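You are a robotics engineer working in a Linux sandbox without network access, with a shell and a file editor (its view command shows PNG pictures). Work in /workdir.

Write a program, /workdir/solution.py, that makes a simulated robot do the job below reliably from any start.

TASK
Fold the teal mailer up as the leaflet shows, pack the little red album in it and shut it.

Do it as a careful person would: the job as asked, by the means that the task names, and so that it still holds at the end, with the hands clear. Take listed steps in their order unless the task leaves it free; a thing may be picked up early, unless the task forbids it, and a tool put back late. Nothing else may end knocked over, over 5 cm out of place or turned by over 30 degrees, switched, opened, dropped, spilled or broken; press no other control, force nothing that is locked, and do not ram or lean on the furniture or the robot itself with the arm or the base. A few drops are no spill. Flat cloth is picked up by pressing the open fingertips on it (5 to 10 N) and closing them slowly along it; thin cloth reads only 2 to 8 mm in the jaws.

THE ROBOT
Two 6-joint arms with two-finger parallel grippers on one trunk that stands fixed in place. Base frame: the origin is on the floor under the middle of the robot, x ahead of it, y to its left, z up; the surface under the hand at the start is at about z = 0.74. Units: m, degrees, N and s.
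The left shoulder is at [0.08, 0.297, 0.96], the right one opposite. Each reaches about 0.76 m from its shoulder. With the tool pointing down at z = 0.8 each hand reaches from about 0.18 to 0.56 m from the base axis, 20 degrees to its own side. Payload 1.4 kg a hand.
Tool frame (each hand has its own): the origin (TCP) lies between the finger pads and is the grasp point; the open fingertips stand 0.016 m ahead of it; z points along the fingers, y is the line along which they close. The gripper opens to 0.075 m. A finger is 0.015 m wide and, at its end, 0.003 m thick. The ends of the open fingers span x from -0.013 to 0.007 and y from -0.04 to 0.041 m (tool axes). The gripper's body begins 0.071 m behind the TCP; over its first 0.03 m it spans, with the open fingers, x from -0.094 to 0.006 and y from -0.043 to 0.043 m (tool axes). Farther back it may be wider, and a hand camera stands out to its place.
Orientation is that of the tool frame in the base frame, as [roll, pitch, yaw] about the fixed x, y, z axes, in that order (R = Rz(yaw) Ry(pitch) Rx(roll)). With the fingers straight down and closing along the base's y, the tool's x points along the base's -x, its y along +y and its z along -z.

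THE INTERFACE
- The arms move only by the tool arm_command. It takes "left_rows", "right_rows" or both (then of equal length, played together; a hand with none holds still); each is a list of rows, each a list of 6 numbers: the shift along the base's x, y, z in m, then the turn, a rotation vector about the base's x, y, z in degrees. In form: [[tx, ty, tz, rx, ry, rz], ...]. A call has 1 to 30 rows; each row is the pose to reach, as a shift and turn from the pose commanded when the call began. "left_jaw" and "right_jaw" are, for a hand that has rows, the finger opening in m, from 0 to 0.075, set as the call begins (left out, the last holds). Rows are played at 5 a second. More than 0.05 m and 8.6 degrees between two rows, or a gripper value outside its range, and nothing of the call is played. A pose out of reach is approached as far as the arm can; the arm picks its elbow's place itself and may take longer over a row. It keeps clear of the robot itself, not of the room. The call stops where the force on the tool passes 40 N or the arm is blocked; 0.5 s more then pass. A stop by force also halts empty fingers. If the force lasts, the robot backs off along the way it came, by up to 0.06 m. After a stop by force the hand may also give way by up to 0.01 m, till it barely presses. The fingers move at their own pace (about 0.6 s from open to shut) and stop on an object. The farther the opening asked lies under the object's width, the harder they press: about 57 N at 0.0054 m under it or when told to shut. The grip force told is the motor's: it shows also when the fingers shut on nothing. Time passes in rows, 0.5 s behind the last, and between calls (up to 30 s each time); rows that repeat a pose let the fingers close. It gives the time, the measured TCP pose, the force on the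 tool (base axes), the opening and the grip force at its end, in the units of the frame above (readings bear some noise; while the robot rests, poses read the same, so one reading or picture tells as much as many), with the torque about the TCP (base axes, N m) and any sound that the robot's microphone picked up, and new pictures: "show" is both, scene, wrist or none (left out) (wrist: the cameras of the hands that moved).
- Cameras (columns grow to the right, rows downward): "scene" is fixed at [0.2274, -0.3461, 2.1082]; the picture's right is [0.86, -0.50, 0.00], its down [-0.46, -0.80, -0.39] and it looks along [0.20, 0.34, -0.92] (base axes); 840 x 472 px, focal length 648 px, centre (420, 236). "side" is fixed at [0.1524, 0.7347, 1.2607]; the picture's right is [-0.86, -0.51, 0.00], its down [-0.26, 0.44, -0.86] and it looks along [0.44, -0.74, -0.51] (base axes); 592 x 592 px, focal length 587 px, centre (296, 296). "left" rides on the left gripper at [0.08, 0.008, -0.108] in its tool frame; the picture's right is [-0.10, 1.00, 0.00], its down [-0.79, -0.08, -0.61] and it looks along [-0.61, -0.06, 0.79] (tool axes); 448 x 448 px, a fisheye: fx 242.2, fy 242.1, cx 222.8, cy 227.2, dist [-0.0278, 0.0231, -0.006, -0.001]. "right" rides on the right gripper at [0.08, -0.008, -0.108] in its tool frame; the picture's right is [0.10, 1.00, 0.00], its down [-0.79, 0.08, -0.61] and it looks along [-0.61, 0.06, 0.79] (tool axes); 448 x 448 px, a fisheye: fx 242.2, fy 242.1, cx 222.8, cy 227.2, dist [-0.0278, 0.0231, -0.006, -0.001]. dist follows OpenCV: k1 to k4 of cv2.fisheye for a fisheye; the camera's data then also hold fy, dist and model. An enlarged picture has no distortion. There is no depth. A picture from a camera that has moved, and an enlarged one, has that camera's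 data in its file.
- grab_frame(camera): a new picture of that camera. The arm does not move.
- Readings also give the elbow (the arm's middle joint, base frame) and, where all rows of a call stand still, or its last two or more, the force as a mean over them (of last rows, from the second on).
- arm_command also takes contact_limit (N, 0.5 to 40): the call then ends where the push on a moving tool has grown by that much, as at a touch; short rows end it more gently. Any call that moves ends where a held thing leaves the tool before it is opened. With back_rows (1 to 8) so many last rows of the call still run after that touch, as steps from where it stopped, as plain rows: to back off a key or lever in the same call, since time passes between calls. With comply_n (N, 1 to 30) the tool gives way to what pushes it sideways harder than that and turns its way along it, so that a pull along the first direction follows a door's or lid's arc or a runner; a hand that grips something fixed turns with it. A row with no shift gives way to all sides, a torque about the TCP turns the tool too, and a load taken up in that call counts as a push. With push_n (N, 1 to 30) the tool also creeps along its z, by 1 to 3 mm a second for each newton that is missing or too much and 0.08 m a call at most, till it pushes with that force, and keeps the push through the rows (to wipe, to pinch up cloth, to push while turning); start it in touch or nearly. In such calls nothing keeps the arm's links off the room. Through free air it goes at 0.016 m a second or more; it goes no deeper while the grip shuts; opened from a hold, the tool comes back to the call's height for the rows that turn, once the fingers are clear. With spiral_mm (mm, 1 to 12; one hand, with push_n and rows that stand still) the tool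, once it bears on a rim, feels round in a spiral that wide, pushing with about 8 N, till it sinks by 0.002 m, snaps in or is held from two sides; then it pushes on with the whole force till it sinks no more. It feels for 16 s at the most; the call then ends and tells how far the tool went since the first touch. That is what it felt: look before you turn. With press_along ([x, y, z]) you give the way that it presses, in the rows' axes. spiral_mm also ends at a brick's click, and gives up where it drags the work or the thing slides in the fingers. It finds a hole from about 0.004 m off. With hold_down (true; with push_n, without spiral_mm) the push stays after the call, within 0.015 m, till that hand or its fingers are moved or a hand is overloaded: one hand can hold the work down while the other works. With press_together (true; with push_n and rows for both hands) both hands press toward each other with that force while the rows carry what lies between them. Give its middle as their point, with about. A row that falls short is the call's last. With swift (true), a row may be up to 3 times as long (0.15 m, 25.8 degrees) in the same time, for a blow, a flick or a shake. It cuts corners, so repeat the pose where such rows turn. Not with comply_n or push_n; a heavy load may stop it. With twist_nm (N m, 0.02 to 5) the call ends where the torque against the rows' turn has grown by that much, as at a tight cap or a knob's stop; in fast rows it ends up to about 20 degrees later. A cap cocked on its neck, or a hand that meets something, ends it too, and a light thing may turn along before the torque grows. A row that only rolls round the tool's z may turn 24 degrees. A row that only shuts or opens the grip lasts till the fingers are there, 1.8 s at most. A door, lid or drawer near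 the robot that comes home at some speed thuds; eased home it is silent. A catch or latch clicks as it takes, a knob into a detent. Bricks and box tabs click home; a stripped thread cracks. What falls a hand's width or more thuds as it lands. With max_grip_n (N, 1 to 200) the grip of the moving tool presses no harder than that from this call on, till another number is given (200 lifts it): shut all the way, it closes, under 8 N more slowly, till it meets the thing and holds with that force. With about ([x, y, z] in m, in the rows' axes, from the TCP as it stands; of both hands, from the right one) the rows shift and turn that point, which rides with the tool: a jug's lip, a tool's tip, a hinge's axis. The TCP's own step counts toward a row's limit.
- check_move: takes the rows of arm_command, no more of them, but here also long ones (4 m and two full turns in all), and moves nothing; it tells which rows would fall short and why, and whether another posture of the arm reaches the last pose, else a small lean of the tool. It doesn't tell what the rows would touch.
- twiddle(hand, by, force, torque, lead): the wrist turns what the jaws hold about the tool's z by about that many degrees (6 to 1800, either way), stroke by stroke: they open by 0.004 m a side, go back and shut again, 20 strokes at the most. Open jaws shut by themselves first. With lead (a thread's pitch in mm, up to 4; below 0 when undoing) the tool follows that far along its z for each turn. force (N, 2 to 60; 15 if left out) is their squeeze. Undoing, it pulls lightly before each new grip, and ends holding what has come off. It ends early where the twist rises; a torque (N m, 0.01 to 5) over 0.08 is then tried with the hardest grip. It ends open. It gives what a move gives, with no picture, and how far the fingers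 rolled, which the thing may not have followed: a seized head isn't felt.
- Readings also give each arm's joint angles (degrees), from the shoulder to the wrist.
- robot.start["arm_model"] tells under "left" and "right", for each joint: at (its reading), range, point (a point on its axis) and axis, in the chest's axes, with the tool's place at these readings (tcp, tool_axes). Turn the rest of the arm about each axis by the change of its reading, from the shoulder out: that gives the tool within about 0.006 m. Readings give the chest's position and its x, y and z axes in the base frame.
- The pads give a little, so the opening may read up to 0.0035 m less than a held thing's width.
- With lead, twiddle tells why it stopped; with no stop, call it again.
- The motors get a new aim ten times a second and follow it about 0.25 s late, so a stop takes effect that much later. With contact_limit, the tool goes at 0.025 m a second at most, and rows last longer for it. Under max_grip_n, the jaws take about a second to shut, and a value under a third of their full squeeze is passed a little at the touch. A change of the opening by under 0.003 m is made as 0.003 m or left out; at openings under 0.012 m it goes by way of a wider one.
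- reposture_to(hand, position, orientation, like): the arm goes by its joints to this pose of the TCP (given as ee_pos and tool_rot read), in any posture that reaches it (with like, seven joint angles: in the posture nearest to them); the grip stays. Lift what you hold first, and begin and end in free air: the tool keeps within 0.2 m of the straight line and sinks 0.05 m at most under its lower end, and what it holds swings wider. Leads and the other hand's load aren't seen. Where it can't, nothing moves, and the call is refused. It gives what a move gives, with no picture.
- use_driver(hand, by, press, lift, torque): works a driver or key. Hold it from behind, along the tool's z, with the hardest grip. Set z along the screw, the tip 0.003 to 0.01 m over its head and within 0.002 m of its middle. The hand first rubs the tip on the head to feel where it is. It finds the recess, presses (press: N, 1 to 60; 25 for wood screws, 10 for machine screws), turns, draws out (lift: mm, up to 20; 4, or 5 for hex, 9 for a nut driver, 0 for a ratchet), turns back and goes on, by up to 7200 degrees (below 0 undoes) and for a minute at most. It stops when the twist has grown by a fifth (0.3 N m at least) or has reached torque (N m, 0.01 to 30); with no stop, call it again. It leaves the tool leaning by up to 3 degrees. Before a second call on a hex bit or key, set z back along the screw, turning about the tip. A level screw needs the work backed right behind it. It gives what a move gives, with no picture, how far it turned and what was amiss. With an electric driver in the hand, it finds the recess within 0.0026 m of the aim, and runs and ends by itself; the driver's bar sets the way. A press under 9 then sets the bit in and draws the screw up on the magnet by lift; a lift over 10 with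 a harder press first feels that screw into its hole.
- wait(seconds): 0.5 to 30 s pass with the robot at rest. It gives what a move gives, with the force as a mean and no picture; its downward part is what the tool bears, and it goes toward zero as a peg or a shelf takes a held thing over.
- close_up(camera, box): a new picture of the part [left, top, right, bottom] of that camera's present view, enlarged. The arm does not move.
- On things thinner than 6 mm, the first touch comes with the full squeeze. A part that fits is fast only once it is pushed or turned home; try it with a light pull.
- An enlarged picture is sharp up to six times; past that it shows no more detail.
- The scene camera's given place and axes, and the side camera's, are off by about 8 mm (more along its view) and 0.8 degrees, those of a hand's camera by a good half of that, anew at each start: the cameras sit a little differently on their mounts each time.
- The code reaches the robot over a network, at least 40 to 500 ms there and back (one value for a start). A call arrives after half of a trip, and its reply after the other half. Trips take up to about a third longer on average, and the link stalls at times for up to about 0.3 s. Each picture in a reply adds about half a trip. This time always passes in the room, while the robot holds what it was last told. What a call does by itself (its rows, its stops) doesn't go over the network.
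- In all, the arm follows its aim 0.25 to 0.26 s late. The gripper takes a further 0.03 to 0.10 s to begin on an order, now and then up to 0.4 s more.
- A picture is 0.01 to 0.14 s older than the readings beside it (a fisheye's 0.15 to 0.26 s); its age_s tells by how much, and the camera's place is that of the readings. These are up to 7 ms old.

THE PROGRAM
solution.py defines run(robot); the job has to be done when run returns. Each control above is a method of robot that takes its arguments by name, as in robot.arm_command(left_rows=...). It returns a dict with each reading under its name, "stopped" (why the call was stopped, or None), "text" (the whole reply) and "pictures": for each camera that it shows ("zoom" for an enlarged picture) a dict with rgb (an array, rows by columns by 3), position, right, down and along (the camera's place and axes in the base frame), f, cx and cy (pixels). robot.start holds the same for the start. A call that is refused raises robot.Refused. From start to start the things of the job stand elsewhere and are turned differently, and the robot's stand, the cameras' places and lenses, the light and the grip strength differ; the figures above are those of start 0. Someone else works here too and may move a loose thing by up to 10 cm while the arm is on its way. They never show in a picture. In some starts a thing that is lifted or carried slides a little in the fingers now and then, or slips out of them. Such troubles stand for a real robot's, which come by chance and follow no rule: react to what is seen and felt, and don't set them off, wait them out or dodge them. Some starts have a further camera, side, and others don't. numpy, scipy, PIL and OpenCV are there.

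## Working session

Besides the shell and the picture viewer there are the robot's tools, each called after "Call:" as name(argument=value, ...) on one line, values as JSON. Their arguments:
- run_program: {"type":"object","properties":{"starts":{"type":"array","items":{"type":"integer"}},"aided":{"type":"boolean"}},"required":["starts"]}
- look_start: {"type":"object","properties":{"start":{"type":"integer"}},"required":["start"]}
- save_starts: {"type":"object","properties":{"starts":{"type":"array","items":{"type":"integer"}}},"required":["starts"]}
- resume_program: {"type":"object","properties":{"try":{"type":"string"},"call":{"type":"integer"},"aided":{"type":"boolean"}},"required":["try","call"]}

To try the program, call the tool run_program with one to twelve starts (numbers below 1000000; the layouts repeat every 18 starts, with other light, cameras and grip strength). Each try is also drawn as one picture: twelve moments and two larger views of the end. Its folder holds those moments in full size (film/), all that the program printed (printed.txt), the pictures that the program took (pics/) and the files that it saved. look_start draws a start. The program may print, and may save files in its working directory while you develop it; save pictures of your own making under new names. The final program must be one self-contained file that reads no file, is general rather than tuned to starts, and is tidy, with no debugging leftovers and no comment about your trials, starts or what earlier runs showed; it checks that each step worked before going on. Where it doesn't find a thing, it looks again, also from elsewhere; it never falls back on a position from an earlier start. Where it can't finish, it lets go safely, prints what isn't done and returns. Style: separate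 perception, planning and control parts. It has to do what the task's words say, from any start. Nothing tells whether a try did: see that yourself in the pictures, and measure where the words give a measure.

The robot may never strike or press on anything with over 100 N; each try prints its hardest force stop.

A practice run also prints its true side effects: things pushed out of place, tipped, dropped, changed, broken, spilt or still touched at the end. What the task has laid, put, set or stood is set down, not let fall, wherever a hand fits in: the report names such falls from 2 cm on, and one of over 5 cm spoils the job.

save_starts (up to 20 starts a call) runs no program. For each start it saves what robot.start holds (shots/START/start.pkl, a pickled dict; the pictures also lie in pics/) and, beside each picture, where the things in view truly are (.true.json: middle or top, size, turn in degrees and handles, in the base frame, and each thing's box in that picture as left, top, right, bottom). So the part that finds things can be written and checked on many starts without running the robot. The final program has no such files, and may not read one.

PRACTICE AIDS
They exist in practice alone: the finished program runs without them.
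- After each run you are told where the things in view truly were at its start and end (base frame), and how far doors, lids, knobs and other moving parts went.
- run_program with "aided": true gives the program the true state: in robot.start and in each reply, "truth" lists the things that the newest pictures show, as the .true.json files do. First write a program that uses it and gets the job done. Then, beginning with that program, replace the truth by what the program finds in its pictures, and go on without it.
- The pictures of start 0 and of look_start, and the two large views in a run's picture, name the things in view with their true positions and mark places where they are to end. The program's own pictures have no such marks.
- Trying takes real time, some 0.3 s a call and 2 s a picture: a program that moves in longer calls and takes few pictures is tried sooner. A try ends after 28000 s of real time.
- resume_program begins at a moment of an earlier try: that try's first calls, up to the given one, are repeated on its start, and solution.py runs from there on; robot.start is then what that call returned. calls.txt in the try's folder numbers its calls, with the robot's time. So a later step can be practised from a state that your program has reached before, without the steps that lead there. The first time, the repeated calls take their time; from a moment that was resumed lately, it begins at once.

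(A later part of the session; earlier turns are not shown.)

```bash
cd /workdir; ls; ls src dev; wc -l src/*.py dev/*.py; cat src/a_math.py src/b_mailer.py
```

```text
dev
pics
runs
shots
solution.py
src
start0
dev:
__pycache__
box.py
cal1.py
cal2.py
cal3.py
dry.py
geom.py
kin.py
lag.py
lib.py
mont.py
ops.py
plan.py
rect.py
rect2.py
rect3.py
rect4.py
show.sh
survey.py
t.py

src:
a_math.py
b_mailer.py
d_see.py
   55 src/a_math.py
   87 src/b_mailer.py
  128 src/d_see.py
   30 dev/box.py
   20 dev/cal1.py
   31 dev/cal2.py
   27 dev/cal3.py
   45 dev/dry.py
   27 dev/geom.py
   60 dev/kin.py
    9 dev/lag.py
  131 dev/lib.py
   18 dev/mont.py
  434 dev/ops.py
   29 dev/plan.py
   32 dev/rect.py
   17 dev/rect2.py
   11 dev/rect3.py
   18 dev/rect4.py
   27 dev/survey.py
   13 dev/t.py
 1249 total
import cv2
import numpy as np
from scipy.optimize import least_squares
from scipy.spatial import cKDTree
from scipy.spatial.transform import Rotation

EX, EY, EZ = np.eye(3)
TABLE = 740.0


def cos(deg):
    return np.cos(np.radians(deg))


def sin(deg):
    return np.sin(np.radians(deg))


def vec(*values):
    return np.array(values, float)


def norm(v):
    return float(np.sqrt(np.dot(v, v)))


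def unit(v):
    return np.asarray(v, float) / norm(v)


def cross(a, b):
    return vec(a[1] * b[2] - a[2] * b[1], a[2] * b[0] - a[0] * b[2], a[0] * b[1] - a[1] * b[0])


def azimuth(v):
    return np.degrees(np.arctan2(v[1], v[0]))


def wrap(deg, period=360):
    return (deg + period / 2) % period - period / 2


def turn(v):
    """Rotation matrix of a rotation vector in degrees."""
    return cv2.Rodrigues(np.radians(np.asarray(v, float)))[0]


def turn_of(R):
    return Rotation.from_matrix(R).as_rotvec(degrees=True)


def frame(z, x_hint):
    z = unit(z)
    x = unit(x_hint - z * (z @ x_hint))
    return np.array([x, cross(z, x), z]).T
from a_math import *

CARD = 3.0


def arc(cx, cy, radius, start, end, n=6):
    return [(cx + radius * cos(a), cy + radius * sin(a)) for a in np.linspace(start, end, n)]


def blank():
    """Panels of the flat blank: parent, a point of the crease, the way out from it, outline."""
    panels = {
        "base": (None, None, None, [(-93.2, -59), (93.2, -59), (93.2, 59), (-93.2, 59)]),
        "front": ("base", (0, -59), -EY, [(-90, -59), (-90, -111.3), *arc(0, -111.3, 10, 180, 0), (90, -111.3), (90, -59)]),
        "back": ("base", (0, 59), EY, [(-90, 59), (90, 59), (90, 112.3), (-90, 112.3)]),
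        "lid": ("back", (0, 112.3), EY, [(-82, 112.3), (82, 112.3), (82, 226.7), (-82, 226.7)]),
        "tuck": ("lid", (0, 226.7), EY, [(-77.5, 226.7), (77.5, 226.7), *arc(57.5, 253, 20, 0, 90), *arc(-57.5, 253, 20, 90, 180)]),
    }
    ear = [(89.9, 61.5), (141, 61.5), (145, 65), (145, 93), (120, 108), (89.9, 109.5)]
    inner = [(153.1, 56), (204.5, 53)]
    halves = {
        "front ear": ("front", 89.9, [(x, -y) for x, y in ear]),
        "back ear": ("back", 89.9, ear),
        "wing": ("lid", 82, [(82, 115), (95, 119.5), (110, 135), (126, 165), (126, 204), (82, 219)]),
        "outer": ("base", 93.2, [(93.2, -59.5), (146.4, -59.5), (146.4, 59.5), (93.2, 59.5)]),
        "top": ("outer", 146.4, [(146.4, -56.3), (153.1, -56.3), (153.1, 56.3), (146.4, 56.3)]),
        "inner": ("top", 153.1, inner + [(x, -y) for x, y in inner[::-1]]),
    }
    for side, k in (("left", -1), ("right", 1)):
        for name, (parent, crease, outline) in halves.items():
            parent = parent if parent in panels else f"{side} {parent}"
            panels[f"{side} {name}"] = (parent, (k * crease, 0), k * EX, [(k * x, y) for x, y in outline])
    return panels


PANELS = blank()
HINGES = list(PANELS)[1:]
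POSE = ["x", "y", "z", "yaw", "pitch", "roll"]


def outline_samples(step=4.0):
    """Points along all outlines in the flat blank, with their outward normals and panel numbers."""
    rows = []
    for i, (*_, outline) in enumerate(PANELS.values()):
        corners = np.array(outline, float)
        if cv2.contourArea(corners.astype("f4"), True) < 0:
            corners = corners[::-1]
        for a, b in zip(corners, np.roll(corners, -1, 0)):
            n, d = int(np.ceil(norm(b - a) / step)), unit(b - a)
            rows += [(*(a + (b - a) * t / n), CARD / 2, d[1], -d[0], 0, i, t > 0) for t in range(n)]
    rows = np.array(rows)
    return rows[:, :3], rows[:, 3:6], rows[:, 6].astype(int), rows[:, 7] > 0


RIM, RIM_NORMAL, RIM_PANEL, RIM_STRAIGHT = outline_samples()


class Mailer(dict):
    """Pose and crease angles. Own frame: origin under the base's middle, x to the right, y to the back."""

    def but(self, changes=(), **more):
        return Mailer({**self, **dict(changes), **more})

    @property
    def origin(self):
        return vec(self["x"], self["y"], self["z"])

    @property
    def axes(self):
        return turn(EZ * self["yaw"]) @ turn([self["pitch"], self["roll"], 0])

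    def frames(self):
        """Rotation and shift that carry each panel from the flat blank into the base frame."""
        frames = {"base": (self.axes, self.origin)}
        for name in HINGES:
            parent, point, out, _ = PANELS[name]
            (Rp, tp), pivot, R = frames[parent], vec(*point, CARD / 2), turn(cross(out, EZ) * self[name])
            frames[name] = (Rp @ R, tp + Rp @ (pivot - R @ pivot))
        return frames

    def stacked(self):
        R, t = zip(*self.frames().values())
        return np.array(R), np.array(t)


def flat_mailer(x, y, yaw):
    return Mailer(dict.fromkeys(POSE + HINGES, 0.0), x=x, y=y, z=TABLE, yaw=yaw)
```

```bash
cd /workdir; cat src/d_see.py; cat dev/kin.py dev/geom.py
```

```text
from b_mailer import *


class View:
    """A picture with its camera. tint is 0 on the table, about 0.3 on grey things and 1 on teal card."""

    def __init__(self, picture, table_tint=None):
        self.data = picture
        self.position = 1000 * np.array(picture["position"], float)
        self.axes = frame(picture["along"], np.array(picture["right"], float))
        rgb = np.asarray(picture["rgb"], "f4")
        self.rgb = cv2.GaussianBlur(rgb, (0, 0), 0.8) + 6
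        self.size = rgb.shape[:2]
        tint = np.log((self.rgb[..., 1] + self.rgb[..., 2]) / 2 / self.rgb[..., 0])
        wood = tint[(tint < -0.27) & (tint > -0.75) & (self.rgb[..., 0] > 90)]
        self.table_tint = table_tint or (float(np.median(wood)) if wood.size > 500 else -0.5)
        self.tint = np.where(self.rgb.max(2) > 20, tint - self.table_tint, 0.35).astype("f4")

    def project(self, points, offset=None):
        """Pixels of base-frame points; offset shifts (mm) and turns (degrees) the camera in its own axes."""
        d = self.data
        c = (points - self.position) @ self.axes
        if offset is not None:
            c = (c - offset[:3]) @ turn(offset[3:])
        if d.get("dist") is None:
            xy = c[..., :2] / np.maximum(c[..., 2:], 1.0)
        else:
            r = np.hypot(c[..., :1], c[..., 1:2]) + 1e-9
            a = np.minimum(np.arctan2(r, c[..., 2:]), 1.6)
            xy = c[..., :2] / r * a * np.polyval([*d["dist"][::-1], 1], a * a)
        return xy * [d["f"], d.get("fy") or d["f"]] + [d["cx"] - 0.5, d["cy"] - 0.5]

    def sample(self, image, pixels, outside):
        pixels = pixels.astype("f4")
        return cv2.remap(image, pixels[..., 0], pixels[..., 1], cv2.INTER_LINEAR, borderValue=outside)


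def rim_points(stacked, side, chosen=slice(None), out=0.0):
    R, t = stacked
    panel = RIM_PANEL[chosen]
    local = RIM[chosen] + out * RIM_NORMAL[chosen] + side[panel, None] * EZ * CARD / 2
    return np.einsum("nij,nj->ni", R[panel], local) + t[panel]


def facing(stacked, view):
    """For each panel +1 if the camera sees its inner face, else -1."""
    R, t = stacked
    return np.sign(np.einsum("ni,ni->n", R[:, :, 2], view.position - t) - CARD / 2)


def silhouette(view, pixels, scale=1.0):
    mask = np.zeros([int(n * scale) for n in view.size], "u1")
    fixed = np.clip((pixels + 0.5) * scale * 8 - 4, -30000, 30000).astype("i4")
    for polygon in np.split(fixed, np.flatnonzero(np.diff(RIM_PANEL)) + 1):
        cv2.fillPoly(mask, [polygon], 1, shift=3)
    return mask


def match_edges(view, stacked, offset, reach):
    """Pair points of the model's silhouette with the teal card's edge, looking up to reach mm away."""
    side = facing(stacked, view)
    points = rim_points(stacked, side)
    pixels = view.project(points, offset)
    along = np.zeros_like(pixels)
    along[1:] = pixels[1:] - pixels[:-1]
    normal = along[:, ::-1] * [1, -1] / (np.linalg.norm(along, axis=1, keepdims=True) + 1e-9)
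    normal *= np.sign(np.sum(normal * (view.project(rim_points(stacked, side, out=1.0), offset) - pixels), 1))[:, None]
    density = view.data["f"] / np.linalg.norm(points - view.position, axis=1)
    mask = silhouette(view, pixels)
    free = view.sample(mask, pixels[:, None] + normal[:, None] * vec(2.5, 5)[:, None], 1).max(1) == 0
    chosen = np.flatnonzero(free & RIM_STRAIGHT & (np.linalg.norm(along, axis=1) > density))
    if not chosen.size:
        return side, chosen, np.zeros((0, 2)), np.zeros((0, 2)), np.zeros(0), 0
    pixels, normal, density = pixels[chosen], normal[chosen], density[chosen]
    half = int(min(60, reach * density.max())) + 6
    steps = np.arange(-half, half + 1.0)
    line = pixels[:, None] + normal[:, None] * steps[:, None]
    tint = view.sample(view.tint, line, 0.35)
    teal = tint > 0.62
    edge = np.zeros_like(teal)
    edge[:, 5:-6] = teal[:, 4:-7] & teal[:, 5:-6] & ~teal[:, 6:-5] & ~teal[:, 7:-4] & ~teal[:, 9:-2]
    rows, k = np.arange(len(chosen)), np.argmin(np.where(edge, np.abs(steps), 1e3), 1).clip(5, len(steps) - 7)
    window = k[:, None] + np.arange(-2, 5)
    colour = view.sample(view.rgb, line[rows[:, None], window], 0)
    level = (colour[..., 1] + colour[..., 2]) / 2 - colour[..., 0] * np.exp(view.table_tint + 0.5)
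    share = np.clip((level - level[:, -1:]) / (level[:, :1] - level[:, -1:] + 1e-3), 0, 1)
    shift = steps[k] - 2.5 + share.sum(1)
    on_table = tint[rows, k + 4] < 0.17
    good = edge[rows, k] & (np.abs(shift) < reach * density + 1) & (on_table | (shift > 1.5))
    target = pixels + normal * shift[:, None]
    return side, chosen[good], target[good], normal[good], density[good], len(chosen)


def fit(views, mailer, spread, camera_spread=None, reaches=(20, 20, 12, 12, 8, 8, 5, 5, 3, 3), start=None):
    """Fit the entries of mailer named in spread, and each view's camera offset, to the card's edges."""
    names = list(spread)
    loose = [i for i, s in enumerate(camera_spread or []) if s is not None]
    prior = np.r_[[mailer[n] for n in names], np.zeros(6 * len(loose))]
    sigma = np.r_[[spread[n] for n in names], *[np.repeat(camera_spread[i], 3) for i in loose]]
    x = prior.copy()
    if start is not None:
        x[:len(names)] = [start[n] for n in names]

    def unpack(x):
        offsets = dict(zip(loose, x[len(names):].reshape(-1, 6)))
        return mailer.but(zip(names, x)), [offsets.get(i) for i in range(len(views))]

    def misfit(x, matches):
        model, offsets = unpack(x)
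        stacked = model.stacked()
        return np.concatenate([
            np.sum((view.project(rim_points(stacked, side, chosen), offset) - target) * normal, 1) / density
            for view, offset, (side, chosen, target, normal, density, _) in zip(views, offsets, matches)])

    for reach in reaches:
        model, offsets = unpack(x)
        stacked = model.stacked()
        matches = [match_edges(view, stacked, offset, reach) for view, offset in zip(views, offsets)]
        error = misfit(x, matches)
        J = np.array([misfit(x + 0.01 * e, matches) - error for e in np.eye(len(x))]).T / 0.01
        step = np.zeros(len(x))
        for _ in range(4):
            weight = 0.3 / (1 + ((error + J @ step) / (reach / 3)) ** 2) / max(1, reach / 5) ** 2
            H = J.T @ (J * weight[:, None]) + np.diag(sigma ** -2.0)
            step = -np.linalg.solve(H, J.T @ (weight * error) + (x - prior) / sigma ** 2)
        x += step
    model, offsets = unpack(x)
    return model, offsets, H, error + J @ step, matches
import numpy as np
from scipy.spatial.transform import Rotation as Rot
def rpy(a): return Rot.from_euler('xyz',a,degrees=True).as_matrix()
def rv(v): return Rot.from_rotvec(v,degrees=True).as_matrix()
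def logR(R): return Rot.from_matrix(R).as_rotvec(degrees=True)
def unit(v): v=np.asarray(v,float); return v/np.linalg.norm(v)
class Model:
    def __init__(s,m,chest=(0,0,0.96)):
        idx=[0,1,3,4,5,6]
        s.at=np.array(m['at'])[idx]; s.rng=np.array(m['range'])[idx]
        s.pt=np.array(m['point'])[idx]+chest; s.ax=np.array([unit(m['axis'][i]) for i in idx])
        s.tcp=np.array(m['tcp'])+chest
        U,_,V=np.linalg.svd(np.array(m['tool_axes']).T); s.R=U@V
    def fk(s,q,all=False):
        R=np.eye(3);t=np.zeros(3);pts=[];axs=[]
        for i in range(6):
            pts.append(R@s.pt[i]+t);axs.append(R@s.ax[i])
            Ri=rv(s.ax[i]*(q[i]-s.at[i]))
            t=t+R@(s.pt[i]-Ri@s.pt[i]);R=R@Ri
        if all: return R@s.tcp+t,R@s.R,np.array(pts),np.array(axs)
        return R@s.tcp+t,R@s.R

BASE={'left':np.array([0.06,0.3,0.96]),'right':np.array([0.06,-0.3,0.96])}
LIM=np.array([[-140,140],[-88,118],[2,175],[-88,88],[-88,88],[-118,118.]])
def Rz(a): return rv([0,0,a])
def ik(hand,p,R):
    """azimuth, shoulder, elbow, wrist pitch, wrist yaw, roll; None if too far"""
    W=p-R@np.array([0.044,0,0.1662])-BASE[hand]
    psi=np.arctan2(W[1],W[0]); c,s=np.cos(psi),np.sin(psi)
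    A=np.array([[c,s,0],[-s,c,0],[0,0,1]]); Rr=A@R; z=Rr[:,2]
    beta=np.arcsin(np.clip(z[1],-1,1)); phi=np.arctan2(z[0],z[2])%(2*np.pi)
    r=np.hypot(W[0],W[1])-0.02-0.0741*np.sin(phi); h=W[2]-0.0741*np.cos(phi)
    D=np.hypot(r,h); L1,L2=0.264,0.2522
    ce=(D*D-L1*L1-L2*L2)/(2*L1*L2)
    if ce>1: return None
    e=np.arccos(max(ce,-1)); q2=np.arctan2(r,h)-np.arctan2(L2*np.sin(e),L1+L2*np.cos(e))
    q4=e+np.radians(13.76); q5=phi-q2-q4
    x0=np.array([np.cos(phi),0,-np.sin(phi)]); y0=np.cross(z,x0)
    roll=np.arctan2(Rr[:,0]@y0,Rr[:,0]@x0)
    return np.degrees([psi,q2,q4,q5,beta,roll])
def margin(hand,p,R):
    q=ik(hand,p,R)
    if q is None: return -99.
    m=np.minimum(q-LIM[:,0],LIM[:,1]-q); m[2]=min(q[2]-22,LIM[2,1]-q[2])
    return m.min()
def fk(hand,q):
    """returns tcp, R, joint points, joint axes"""
    psi,q2,q4,q5,b,ro=np.radians(q)
    c,s=np.cos(psi),np.sin(psi); A=np.array([[c,-s,0],[s,c,0],[0,0,1]])
    d=lambda a:np.array([np.sin(a),0,np.cos(a)])
    S=np.array([0.02,0,0]);E=S+0.264*d(q2);P=E+0.2522*d(q2+q4-np.radians(13.76));phi=q2+q4+q5
    W=P+0.0741*d(phi); Y=np.array([0,1.,0]); z=d(phi)*np.cos(b)+Y*np.sin(b)
    x0=np.array([np.cos(phi),0,-np.sin(phi)]); y0=np.cross(z,x0)
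    x=x0*np.cos(ro)+y0*np.sin(ro); R=np.array([x,np.cross(z,x),z]).T
    p=W+R@np.array([0.044,0,0.1662])
    pts=np.array([[0,0,0],S,E,P,W,W])@A.T+BASE[hand]
    axs=np.array([[0,0,1],Y,Y,Y,-x0,z])@A.T
    return A@p+BASE[hand],A@R,pts,axs
def frame(z,xhint):
    z=unit(z); x=unit(np.asarray(xhint,float)-z*(z@np.asarray(xhint,float))); return np.array([x,np.cross(z,x),z]).T
import numpy as np
from kin import *
from scipy.spatial import cKDTree
def hexa(A,B,d=0.006):
    """surface points of a frustum between two rectangles (x0,x1,y0,y1,z)"""
    A=np.array(A);B=np.array(B);out=[]
    n=max(2,int(abs(A[4]-B[4])/d)+2)
    for i,t in enumerate(np.linspace(0,1,n)):
        x0,x1,y0,y1,z=A+(B-A)*t
        xs=np.linspace(x0,x1,int(abs(x1-x0)/d)+2);ys=np.linspace(y0,y1,int(abs(y1-y0)/d)+2)
        G=np.array([(x,y,z) for a,x in enumerate(xs) for c,y in enumerate(ys) if i in(0,n-1) or a in(0,len(xs)-1) or c in(0,len(ys)-1)]);out.append(G)
    return np.vstack(out)
def tube(a,b,r,d=0.01):
    a=np.array(a,float);b=np.array(b,float);F=frame(b-a,[0.3,0.5,0.8]);n=max(6,int(6.28*r/d))
    ring=np.array([[np.cos(t),np.sin(t),0] for t in np.linspace(0,6.283,n,endpoint=False)])@F.T
    return np.vstack([a+(b-a)*t+ring*r for t in np.linspace(0,1,int(np.linalg.norm(b-a)/d)+2)]+[a+ring*r/2,b+ring*r/2])
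FINGER=np.vstack([hexa((-.008,.005,0,.0025,.016),(-.035,.006,0,.011,-.02),.004),hexa((-.035,.006,0,.011,-.02),(-.06,.006,0,.026,-.048)),hexa((-.06,.006,0,.026,-.048),(-.094,.006,0,.026,-.058)),hexa((-.094,.006,0,.026,-.058),(-.094,.006,0,.026,-.075))])
BODY=np.vstack([hexa((-.094,.006,-.043,.043,-.071),(-.094,.006,-.043,.043,-.095)),tube((-.044,0,-.09),(-.044,0,-.195),.03),hexa((.07,.098,-.02,.02,-.10),(.07,.098,-.02,.02,-.13)),tube((-.015,0,-.14),(.08,0,-.12),.007),hexa((-.095,-.07,-.012,.012,-.095),(-.095,-.07,-.012,.012,-.125))])
def hand_points(h,p,R,w,arm=True):
    f=FINGER+[0,w/2,0]; P=np.vstack([f,f*[1,-1,1],BODY])@R.T+p
    q=ik(h,p,R)
    if q is None or not arm: return P
    _,_,pts,axs=fk(h,q); W=pts[4];o=-axs[4]*-1
    return np.vstack([P,tube(W+o*0.02,W+o*0.085,.032),tube(pts[3]+o*0.04,W+o*0.04,.035),tube(pts[3]-axs[3]*.035,pts[3]+axs[3]*.035,.035),tube(pts[2],pts[3],.035,.015)])
def gap(A,B): return min(0.1,cKDTree(A).query(B,distance_upper_bound=0.1)[0].min())
def platform_gap(P):
    d=np.maximum(np.maximum([-0.1,-0.39,0.85]-P,P-[0.135,0.39,0.895]),0); return np.linalg.norm(d,axis=1).min()
```

```bash
cd /workdir; cat dev/lib.py dev/plan.py dev/box.py
```

```text
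import numpy as np, pickle, copy
from kin import *
import box
np.set_printoptions(precision=4,suppress=True,linewidth=200)
HANDS=('left','right'); SIDE=dict(left=-1,right=1); OTHER=dict(left='right',right='left')
PLAY=np.array([0.25,1.3,0.85,0.55,0.42,0.45])
KP=np.array([80,80,80,10,10,10.])
TIP=np.array([-0.002,0,0.0155])
LOG=open('notes.txt','a')
def note(*a): print(*a,file=LOG,flush=True)
def tool(lean,toward,xdir):
    """fingers down, leaning by `lean` deg so that they point toward azimuth `toward`; tool x along azimuth xdir before leaning"""
    d=Rz(toward)[:,0]; return rv(np.cross(d,[0,0,1.])*lean)@frame([0,0,-1],Rz(xdir)[:,0])
def mtool(h,lean,toward,xdir):
    """as tool for the right hand, mirrored for the left"""
    return tool(lean,toward,xdir) if h=='right' else tool(lean,180-toward,180-xdir)
ab=lambda k:''.join(w[0] for w in k.split())
KEEP=('cmd','des','ff','truth','c','yaw','M','shape','jaw','mem')
class Bot:
    def __init__(s,robot,state=None):
        s.robot=robot; s.r=robot.start; s.truth={}; s.log=[]; s.n=0; s.shape={}; s.mem={}; s.quiet=False
        s.cams={k:{a:b for a,b in v.items() if a!='rgb'}|{'size':v['rgb'].shape[:2]} for k,v in robot.start.get('pictures',{}).items()}
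        s.cmd={h:s.pose(h) for h in HANDS}; s.des=dict(s.cmd); s.ff={h:np.zeros(3) for h in HANDS}; s.jaw={h:0.075 for h in HANDS}
        s.take(s.r)
        if state:
            L,s.cams=pickle.load(open(f'/workdir/runs/{state[0]}/log.pkl','rb'))
            s.log=L=[e for e in L if e['n']<=state[1]]; s.n=state[1]
            for k in KEEP: setattr(s,k,copy.deepcopy(L[-1][k]))
            s.r=[x for x in L if 'left_ee_pos' in x['r']][-1]['r']
        else: s.mailer()
    def take(s,r):
        if 'left_ee_pos' in r: s.r=r
        for t in r.get('truth',[]) or []:
            s.truth[t['name'].replace('teal mailer ','')]=dict(t,n=s.n)
        return r
    def call(s,name,**k):
        s.n+=1
        r=s.take(getattr(s.robot,name)(**k))
        if r.get('stopped') and name=='arm_command':
            for h in HANDS:
                s.cmd[h]=s.pose(h); s.des[h]=s.pose(h); s.ff[h]=np.zeros(3)
        s.log.append(dict(n=s.n,name=name,r={a:b for a,b in r.items() if a not in('pictures','truth')})); s.save()
        return r
    def save(s):
        s.log[-1].update({k:copy.deepcopy(getattr(s,k)) for k in KEEP}); pickle.dump((s.log,s.cams),open('log.pkl','wb'))
    def mark(s,name): s.save(); note(f'=== {name} at call {s.n}')
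    def pose(s,h): return np.array(s.r[h+'_ee_pos']),rpy(s.r[h+'_tool_rot'])
    def force(s,h): return s.M.T@np.array(s.r[h+'_contact_force'])
    def mailer(s):
        m=s.truth['teal mailer']; s.place(m['centre'],m['yaw'])
    def place(s,c,yaw): s.c=np.array([*c[:2],0.74]); s.yaw=yaw; s.M=Rz(yaw)
    def P(s,x,y,z,R=None,tip=TIP,F=(0,0,0)):
        """pose with the fingertip at mailer coordinates (mm), R in mailer axes"""
        R=s.M@R; return s.c+s.M@np.array([x,y,z])/1000-R@tip,R,s.M@np.array(F,float)
    def loc(s,h,tip=TIP):
        p,R=s.pose(h); return s.M.T@(p+R@tip-s.c)*1000
    def say(s,tag,h,tip=TIP):
        p,R=s.pose(h); e=s.M.T@(p-s.des[h][0])*1000
        note(f"[{s.n}] {tag} {h[0]} {s.loc(h,tip).round(1)} e={e.round()} F={s.force(h).round()} w={s.r[h+'_grip_width']*1000:.1f}",(s.r['stopped'] or '')[:30])
    def go(s,left=None,right=None,step=0.025,turn=6,hold=2,jaw={},ramp=0,**k):
        """waypoints (p,R) or (p,R,F): F is the force to exert (base axes) at the fingertip"""
        full=lambda w:(w[0],w[1],np.asarray(w[2],float) if len(w)>2 else np.zeros(3))
        paths={h:[full(x) for x in (w if isinstance(w,list) else [w])] for h,w in (('left',left),('right',right)) if w is not None}
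        for h in jaw: paths.setdefault(h,[(*s.des[h],s.ff[h])]); s.jaw[h]=jaw[h]
        n=max(len(w) for w in paths.values()); rows={h:[] for h in paths}; cur={h:(*s.des[h],s.ff[h]) for h in paths}
        for i in range(n):
            tg={h:w[min(i,len(w)-1)] for h,w in paths.items()}
            m=max(1,int(np.ceil(max(max(np.linalg.norm(tg[h][0]-cur[h][0])/step,np.linalg.norm(logR(tg[h][1]@cur[h][1].T))/turn,np.linalg.norm(tg[h][2]-cur[h][2])/3.0) for h in paths)-1e-6)))
            for h in paths:
                v=logR(tg[h][1]@cur[h][1].T)
                rows[h]+=[(cur[h][0]+(tg[h][0]-cur[h][0])*j/m,rv(v*j/m)@cur[h][1],cur[h][2]+(tg[h][2]-cur[h][2])*j/m) for j in range(1,m+1)]
            cur=tg
        cmds={}
        for h in paths:
            rows[h]+=[rows[h][-1]]*(hold+3*bool(ramp))
            q0=ik(h,*s.des[h]); cmds[h]=[]; sg=np.array(s.mem.get('sg'+h,np.zeros(6))); last=s.cmd[h]
            for p,R,F in rows[h]:
                q=ik(h,p,R)
                if margin(h,p,R)<0: raise RuntimeError(f'reach {h} after call {s.n}: {(s.M.T@(p-s.c)*1000).round()} q={q}')
                d=q-q0; sg=np.where(np.abs(d)>0.02,np.sign(d),sg)
                _,_,pts,axs=fk(h,q); tau=np.cross(axs,p+R@s.mem.get('at'+h,TIP)-pts)@F
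                c=fk(h,q+PLAY*sg+np.degrees(tau/KP)+s.mem.get('bias'+h,0))[:2]
                dp=c[0]-last[0]; dv=logR(c[1]@last[1].T)
                c=(last[0]+dp*min(1,0.049/(np.linalg.norm(dp)+1e-9)),rv(dv*min(1,8.4/(np.linalg.norm(dv)+1e-9)))@last[1])
                cmds[h].append(c); last=c; q0=q
            s.mem['sg'+h]=sg
            if ramp:
                (p0,R0),(p1,R1)=s.cmd[h],cmds[h][-1]; v=logR(R1@R0.T)
                cmds[h]=[(p0+(p1-p0)*t,rv(v*t)@R0) for t in np.linspace(0,1,ramp+1)[1:]]+[cmds[h][-1]]*hold; rows[h]=[rows[h][-1]]*len(cmds[h])
        N=len(next(iter(rows.values()))); show=k.pop('show',None)
        for a in range(0,N,30):
            kw=dict(k)
            for h in paths:
                p0,R0=s.cmd[h]; kw[h+'_rows']=[[float(x) for x in np.r_[p-p0,logR(R@R0.T)]] for p,R in cmds[h][a:a+30]]
                if h in jaw: kw[h+'_jaw']=jaw[h]
                s.cmd[h]=cmds[h][a:a+30][-1]; s.des[h]=rows[h][a:a+30][-1][:2]; s.ff[h]=rows[h][a:a+30][-1][2]
            s.plan={h:rows[h][a:a+30] for h in paths}
            if show and a+30>=N: kw['show']=show
            r=s.call('arm_command',**kw)
            extra=[l for l in r['text'].split('\n') if l and not any(l.startswith(x) for x in ('time','left_','right_','chest','left joints allow','right joints allow','stops so far'))]
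            if extra: note('   !',s.n,extra)
            if r['stopped']: break
        return r
    def settle(s,*hs,n=2,tol=0.0025):
        for i in range(n):
            todo=[h for h in hs if np.linalg.norm(s.pose(h)[0]-s.des[h][0])>tol or np.linalg.norm(logR(s.pose(h)[1]@s.des[h][1].T))>1.5]
            note('    settle',*[(h[0],(s.M.T@(s.pose(h)[0]-s.des[h][0])*1000).round(1),(ik(h,*s.pose(h))-ik(h,*s.des[h])).round(1),s.mem['sg'+h].astype(int)) for h in hs])
            if not todo: return
            for h in todo:
                e=ik(h,*s.pose(h))-ik(h,*s.des[h]); big=np.abs(e)>0.15
                s.mem['sg'+h]=np.where(big,-np.sign(e),s.mem['sg'+h]); s.mem['bias'+h]=np.clip(s.mem.get('bias'+h,0)-0.8*e*big,-2,2)
            s.go(**{h:s.des[h] for h in todo})
        note('    settled',*[(h[0],(s.M.T@(s.pose(h)[0]-s.des[h][0])*1000).round(1),(ik(h,*s.pose(h))-ik(h,*s.des[h])).round(1)) for h in hs])
    def resync(s,h):
        p,R=s.pose(h); s.cmd[h]=(p,R); s.des[h]=(p,R); s.mem['bias'+h]=0; s.ff[h]=np.zeros(3)
        s.call('reposture_to',hand=h,position=[float(x) for x in p],orientation=[float(x) for x in Rot.from_matrix(R).as_euler('xyz',degrees=True)]); s.say('resync',h)
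    def do(s,h,way,jaw=None,**k): return s.go(**{h:way},jaw={} if jaw is None else {h:jaw},**k)
    def zoom(s,cam,P,half):
        c=s.cams[cam]; P=s.c+s.M@np.array(P)/1000; half/=1000
        d=P-c['position']; z=d@c['along']; u=c['cx']+c['f']*(d@c['right'])/z; v=c['cy']+c['f']*(d@c['down'])/z
        w=c['f']*half/z; H,W=c['size']
        return s.call('close_up',camera=cam,box=[int(max(0,u-w)),int(max(0,v-w)),int(min(W,u+w)),int(min(H,v+w))])
    def angles(s,since=None):
        m=s.truth['teal mailer']; since=s.n if since is None else since
        note('      ',' '.join(f"{ab(k)}={v['now']:.0f}" for k,v in sorted(s.truth.items()) if 'now' in v and v['n']>=since and abs(v['now'])>1.4), (s.M.T@(m['centre']-s.c)*1000).round() if m['n']>=since else '-',round(m['yaw']-s.yaw),m['tilt'])
    def look(s,P=(0,30,20),half=170,cams=('side','scene')):
        n=s.n+1
        for c in cams: s.zoom(c,P,half)
        s.angles(n)
    def wrist(s,h,half=70,c=(223,195)):
        s.call('close_up',camera=h,box=[c[0]-half,c[1]-half,c[0]+half,c[1]+half]); s.angles()
import sys; sys.path.insert(0,"/workdir/dev")
import os; os.makedirs('/tmp/dry',exist_ok=True); os.chdir('/tmp/dry')
from ops import *
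from geom import *
class B(Bot):
    def __init__(s,c=WORK[0],yaw=WORK[1]): s.place(c,yaw)
def pts(h,w,jaw=0): return hand_points(h,w[0],w[1],jaw)
def mg(h,w): return margin(h,w[0],w[1])
def card_gap(b,P,w,shape,skip=(),deep=-0.02):
    L=(P-w[0])@w[1]; T=cKDTree((P[L[:,2]<deep]-b.c)@b.M*1000)
    d={k:T.query(v,distance_upper_bound=60)[0].min() for k,v in box.cloud(shape).items() if k not in skip}; k=min(d,key=d.get); return round(min(d[k],60)),k
def low(P,w): L=(P-w[0])@w[1]; return (P[L[:,2]<-0.015][:,2].min()-0.74)*1000
def score(b,h,w,shape,other=None,jaw=0,skip=(),deep=-0.01,detail=False):
    m=mg(h,w)
    if m<0: return (-99,) if detail else -99
    P=pts(h,w,jaw); cg=card_gap(b,P,w,shape,skip,deep); lo=low(P,w); pg=platform_gap(P[:-300])*1000
    og=gap(P,other)*1000-12 if other is not None else 99
    v=min(cg[0],lo,pg,og,m*2)
    return (round(v),cg,round(lo),round(pg),round(og),round(m)) if detail else v
def search(b,h,tipf,shape,other=None,leans=range(0,81,10),tows=range(-180,180,15),xds=range(-180,180,30),top=4,into=None,**k):
    out=[]
    for l in leans:
        for t in (tows if l else [0]):
            for x in xds:
                w=tipf(tool(l,t,x))
                if (into is None or tool(l,t,x)[:,2]@into>0.1) and mg(h,w)>2: out.append((score(b,h,w,shape,other,**k),l,t,x))
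    out.sort(reverse=True)
    for o in out[:top]: print('   ',o[1:],score(b,h,tipf(tool(*o[1:])),shape,other,detail=True,**k))
    return out
import numpy as np, cv2
from kin import *
def _arc(cx,cy,r,a0,a1,n=5): return [(cx+r*np.cos(t),cy+r*np.sin(t)) for t in np.radians(np.linspace(a0,a1,n))]
PANELS={'base':(None,None,None,[(-93.2,-59),(93.2,-59),(93.2,59),(-93.2,59)]),
 'fw':('base',(0,-59),(0,-1),[(-90,-59),(-90,-111.3)]+_arc(0,-111.3,10,180,0,7)+[(90,-111.3),(90,-59)]),
 'bw':('base',(0,59),(0,1),[(-90,59),(90,59),(90,112.3),(-90,112.3)]),
 'l':('bw',(0,112.3),(0,1),[(-82,112.3),(82,112.3),(82,226.7),(-82,226.7)]),
 'tf':('l',(0,226.7),(0,1),[(-77.5,226.7),(77.5,226.7)]+_arc(57.5,253,20,0,90)+_arc(-57.5,253,20,90,180))}
for n,s in (('r',1),('l',-1)):
    m=lambda pts,t=1:[(s*x,t*y) for x,y in pts]
    ear=[(89.9,61.5),(141,61.5),(145,65),(145,93),(120,108),(89.9,109.5)]
    PANELS[n+'fe']=('fw',(s*89.9,0),(s,0),m(ear,-1)); PANELS[n+'be']=('bw',(s*89.9,0),(s,0),m(ear))
    PANELS[n+'lw']=('l',(s*82,0),(s,0),m([(82,115),(95,119.5),(110,135),(126,165),(126,204),(82,219)]))
    PANELS[n+'ow']=('base',(s*93.2,0),(s,0),m([(93.2,-59.5),(146.4,-59.5),(146.4,59.5),(93.2,59.5)]))
    PANELS[n+'wt']=(n+'ow',(s*146.4,0),(s,0),m([(146.4,-56.3),(153.1,-56.3),(153.1,56.3),(146.4,56.3)]))
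    PANELS[n+'iw']=(n+'wt',(s*153.1,0),(s,0),m([(153.1,-56),(204.5,-53),(204.5,-40),(207.7,-39),(207.7,-23),(204.5,-22),(204.5,22),(207.7,23),(207.7,39),(204.5,40),(204.5,53),(153.1,56)]))
def frames(ang):
    T={'base':(np.eye(3),np.zeros(3))}
    for k,(par,pt,out,_) in PANELS.items():
        if par is None: continue
        Rp,tp=T[par]; o=np.array([*pt,1.5]); R=rv(np.cross([*out,0],[0,0,1.])*ang.get(k,0)); T[k]=(Rp@R,tp+Rp@(o-R@o))
    return T
def at(ang,k,p): R,t=frames(ang)[k]; return R@np.array(p,float)+t
_G={}
for k,v in PANELS.items():
    poly=np.array(v[3],'f4'); lo,hi=poly.min(0),poly.max(0)
    g=[(x,y,1.5) for x in np.arange(lo[0],hi[0],5) for y in np.arange(lo[1],hi[1],5) if cv2.pointPolygonTest(poly,(float(x),float(y)),False)>=0]
    for a,b in zip(poly,np.roll(poly,-1,0)): g+=[(*(a+(b-a)*t),1.5) for t in np.linspace(0,1,int(np.linalg.norm(b-a)/5)+2)]
    _G[k]=np.array(g)
def cloud(ang): T=frames(ang); return {k:_G[k]@T[k][0].T+T[k][1] for k in PANELS}
```

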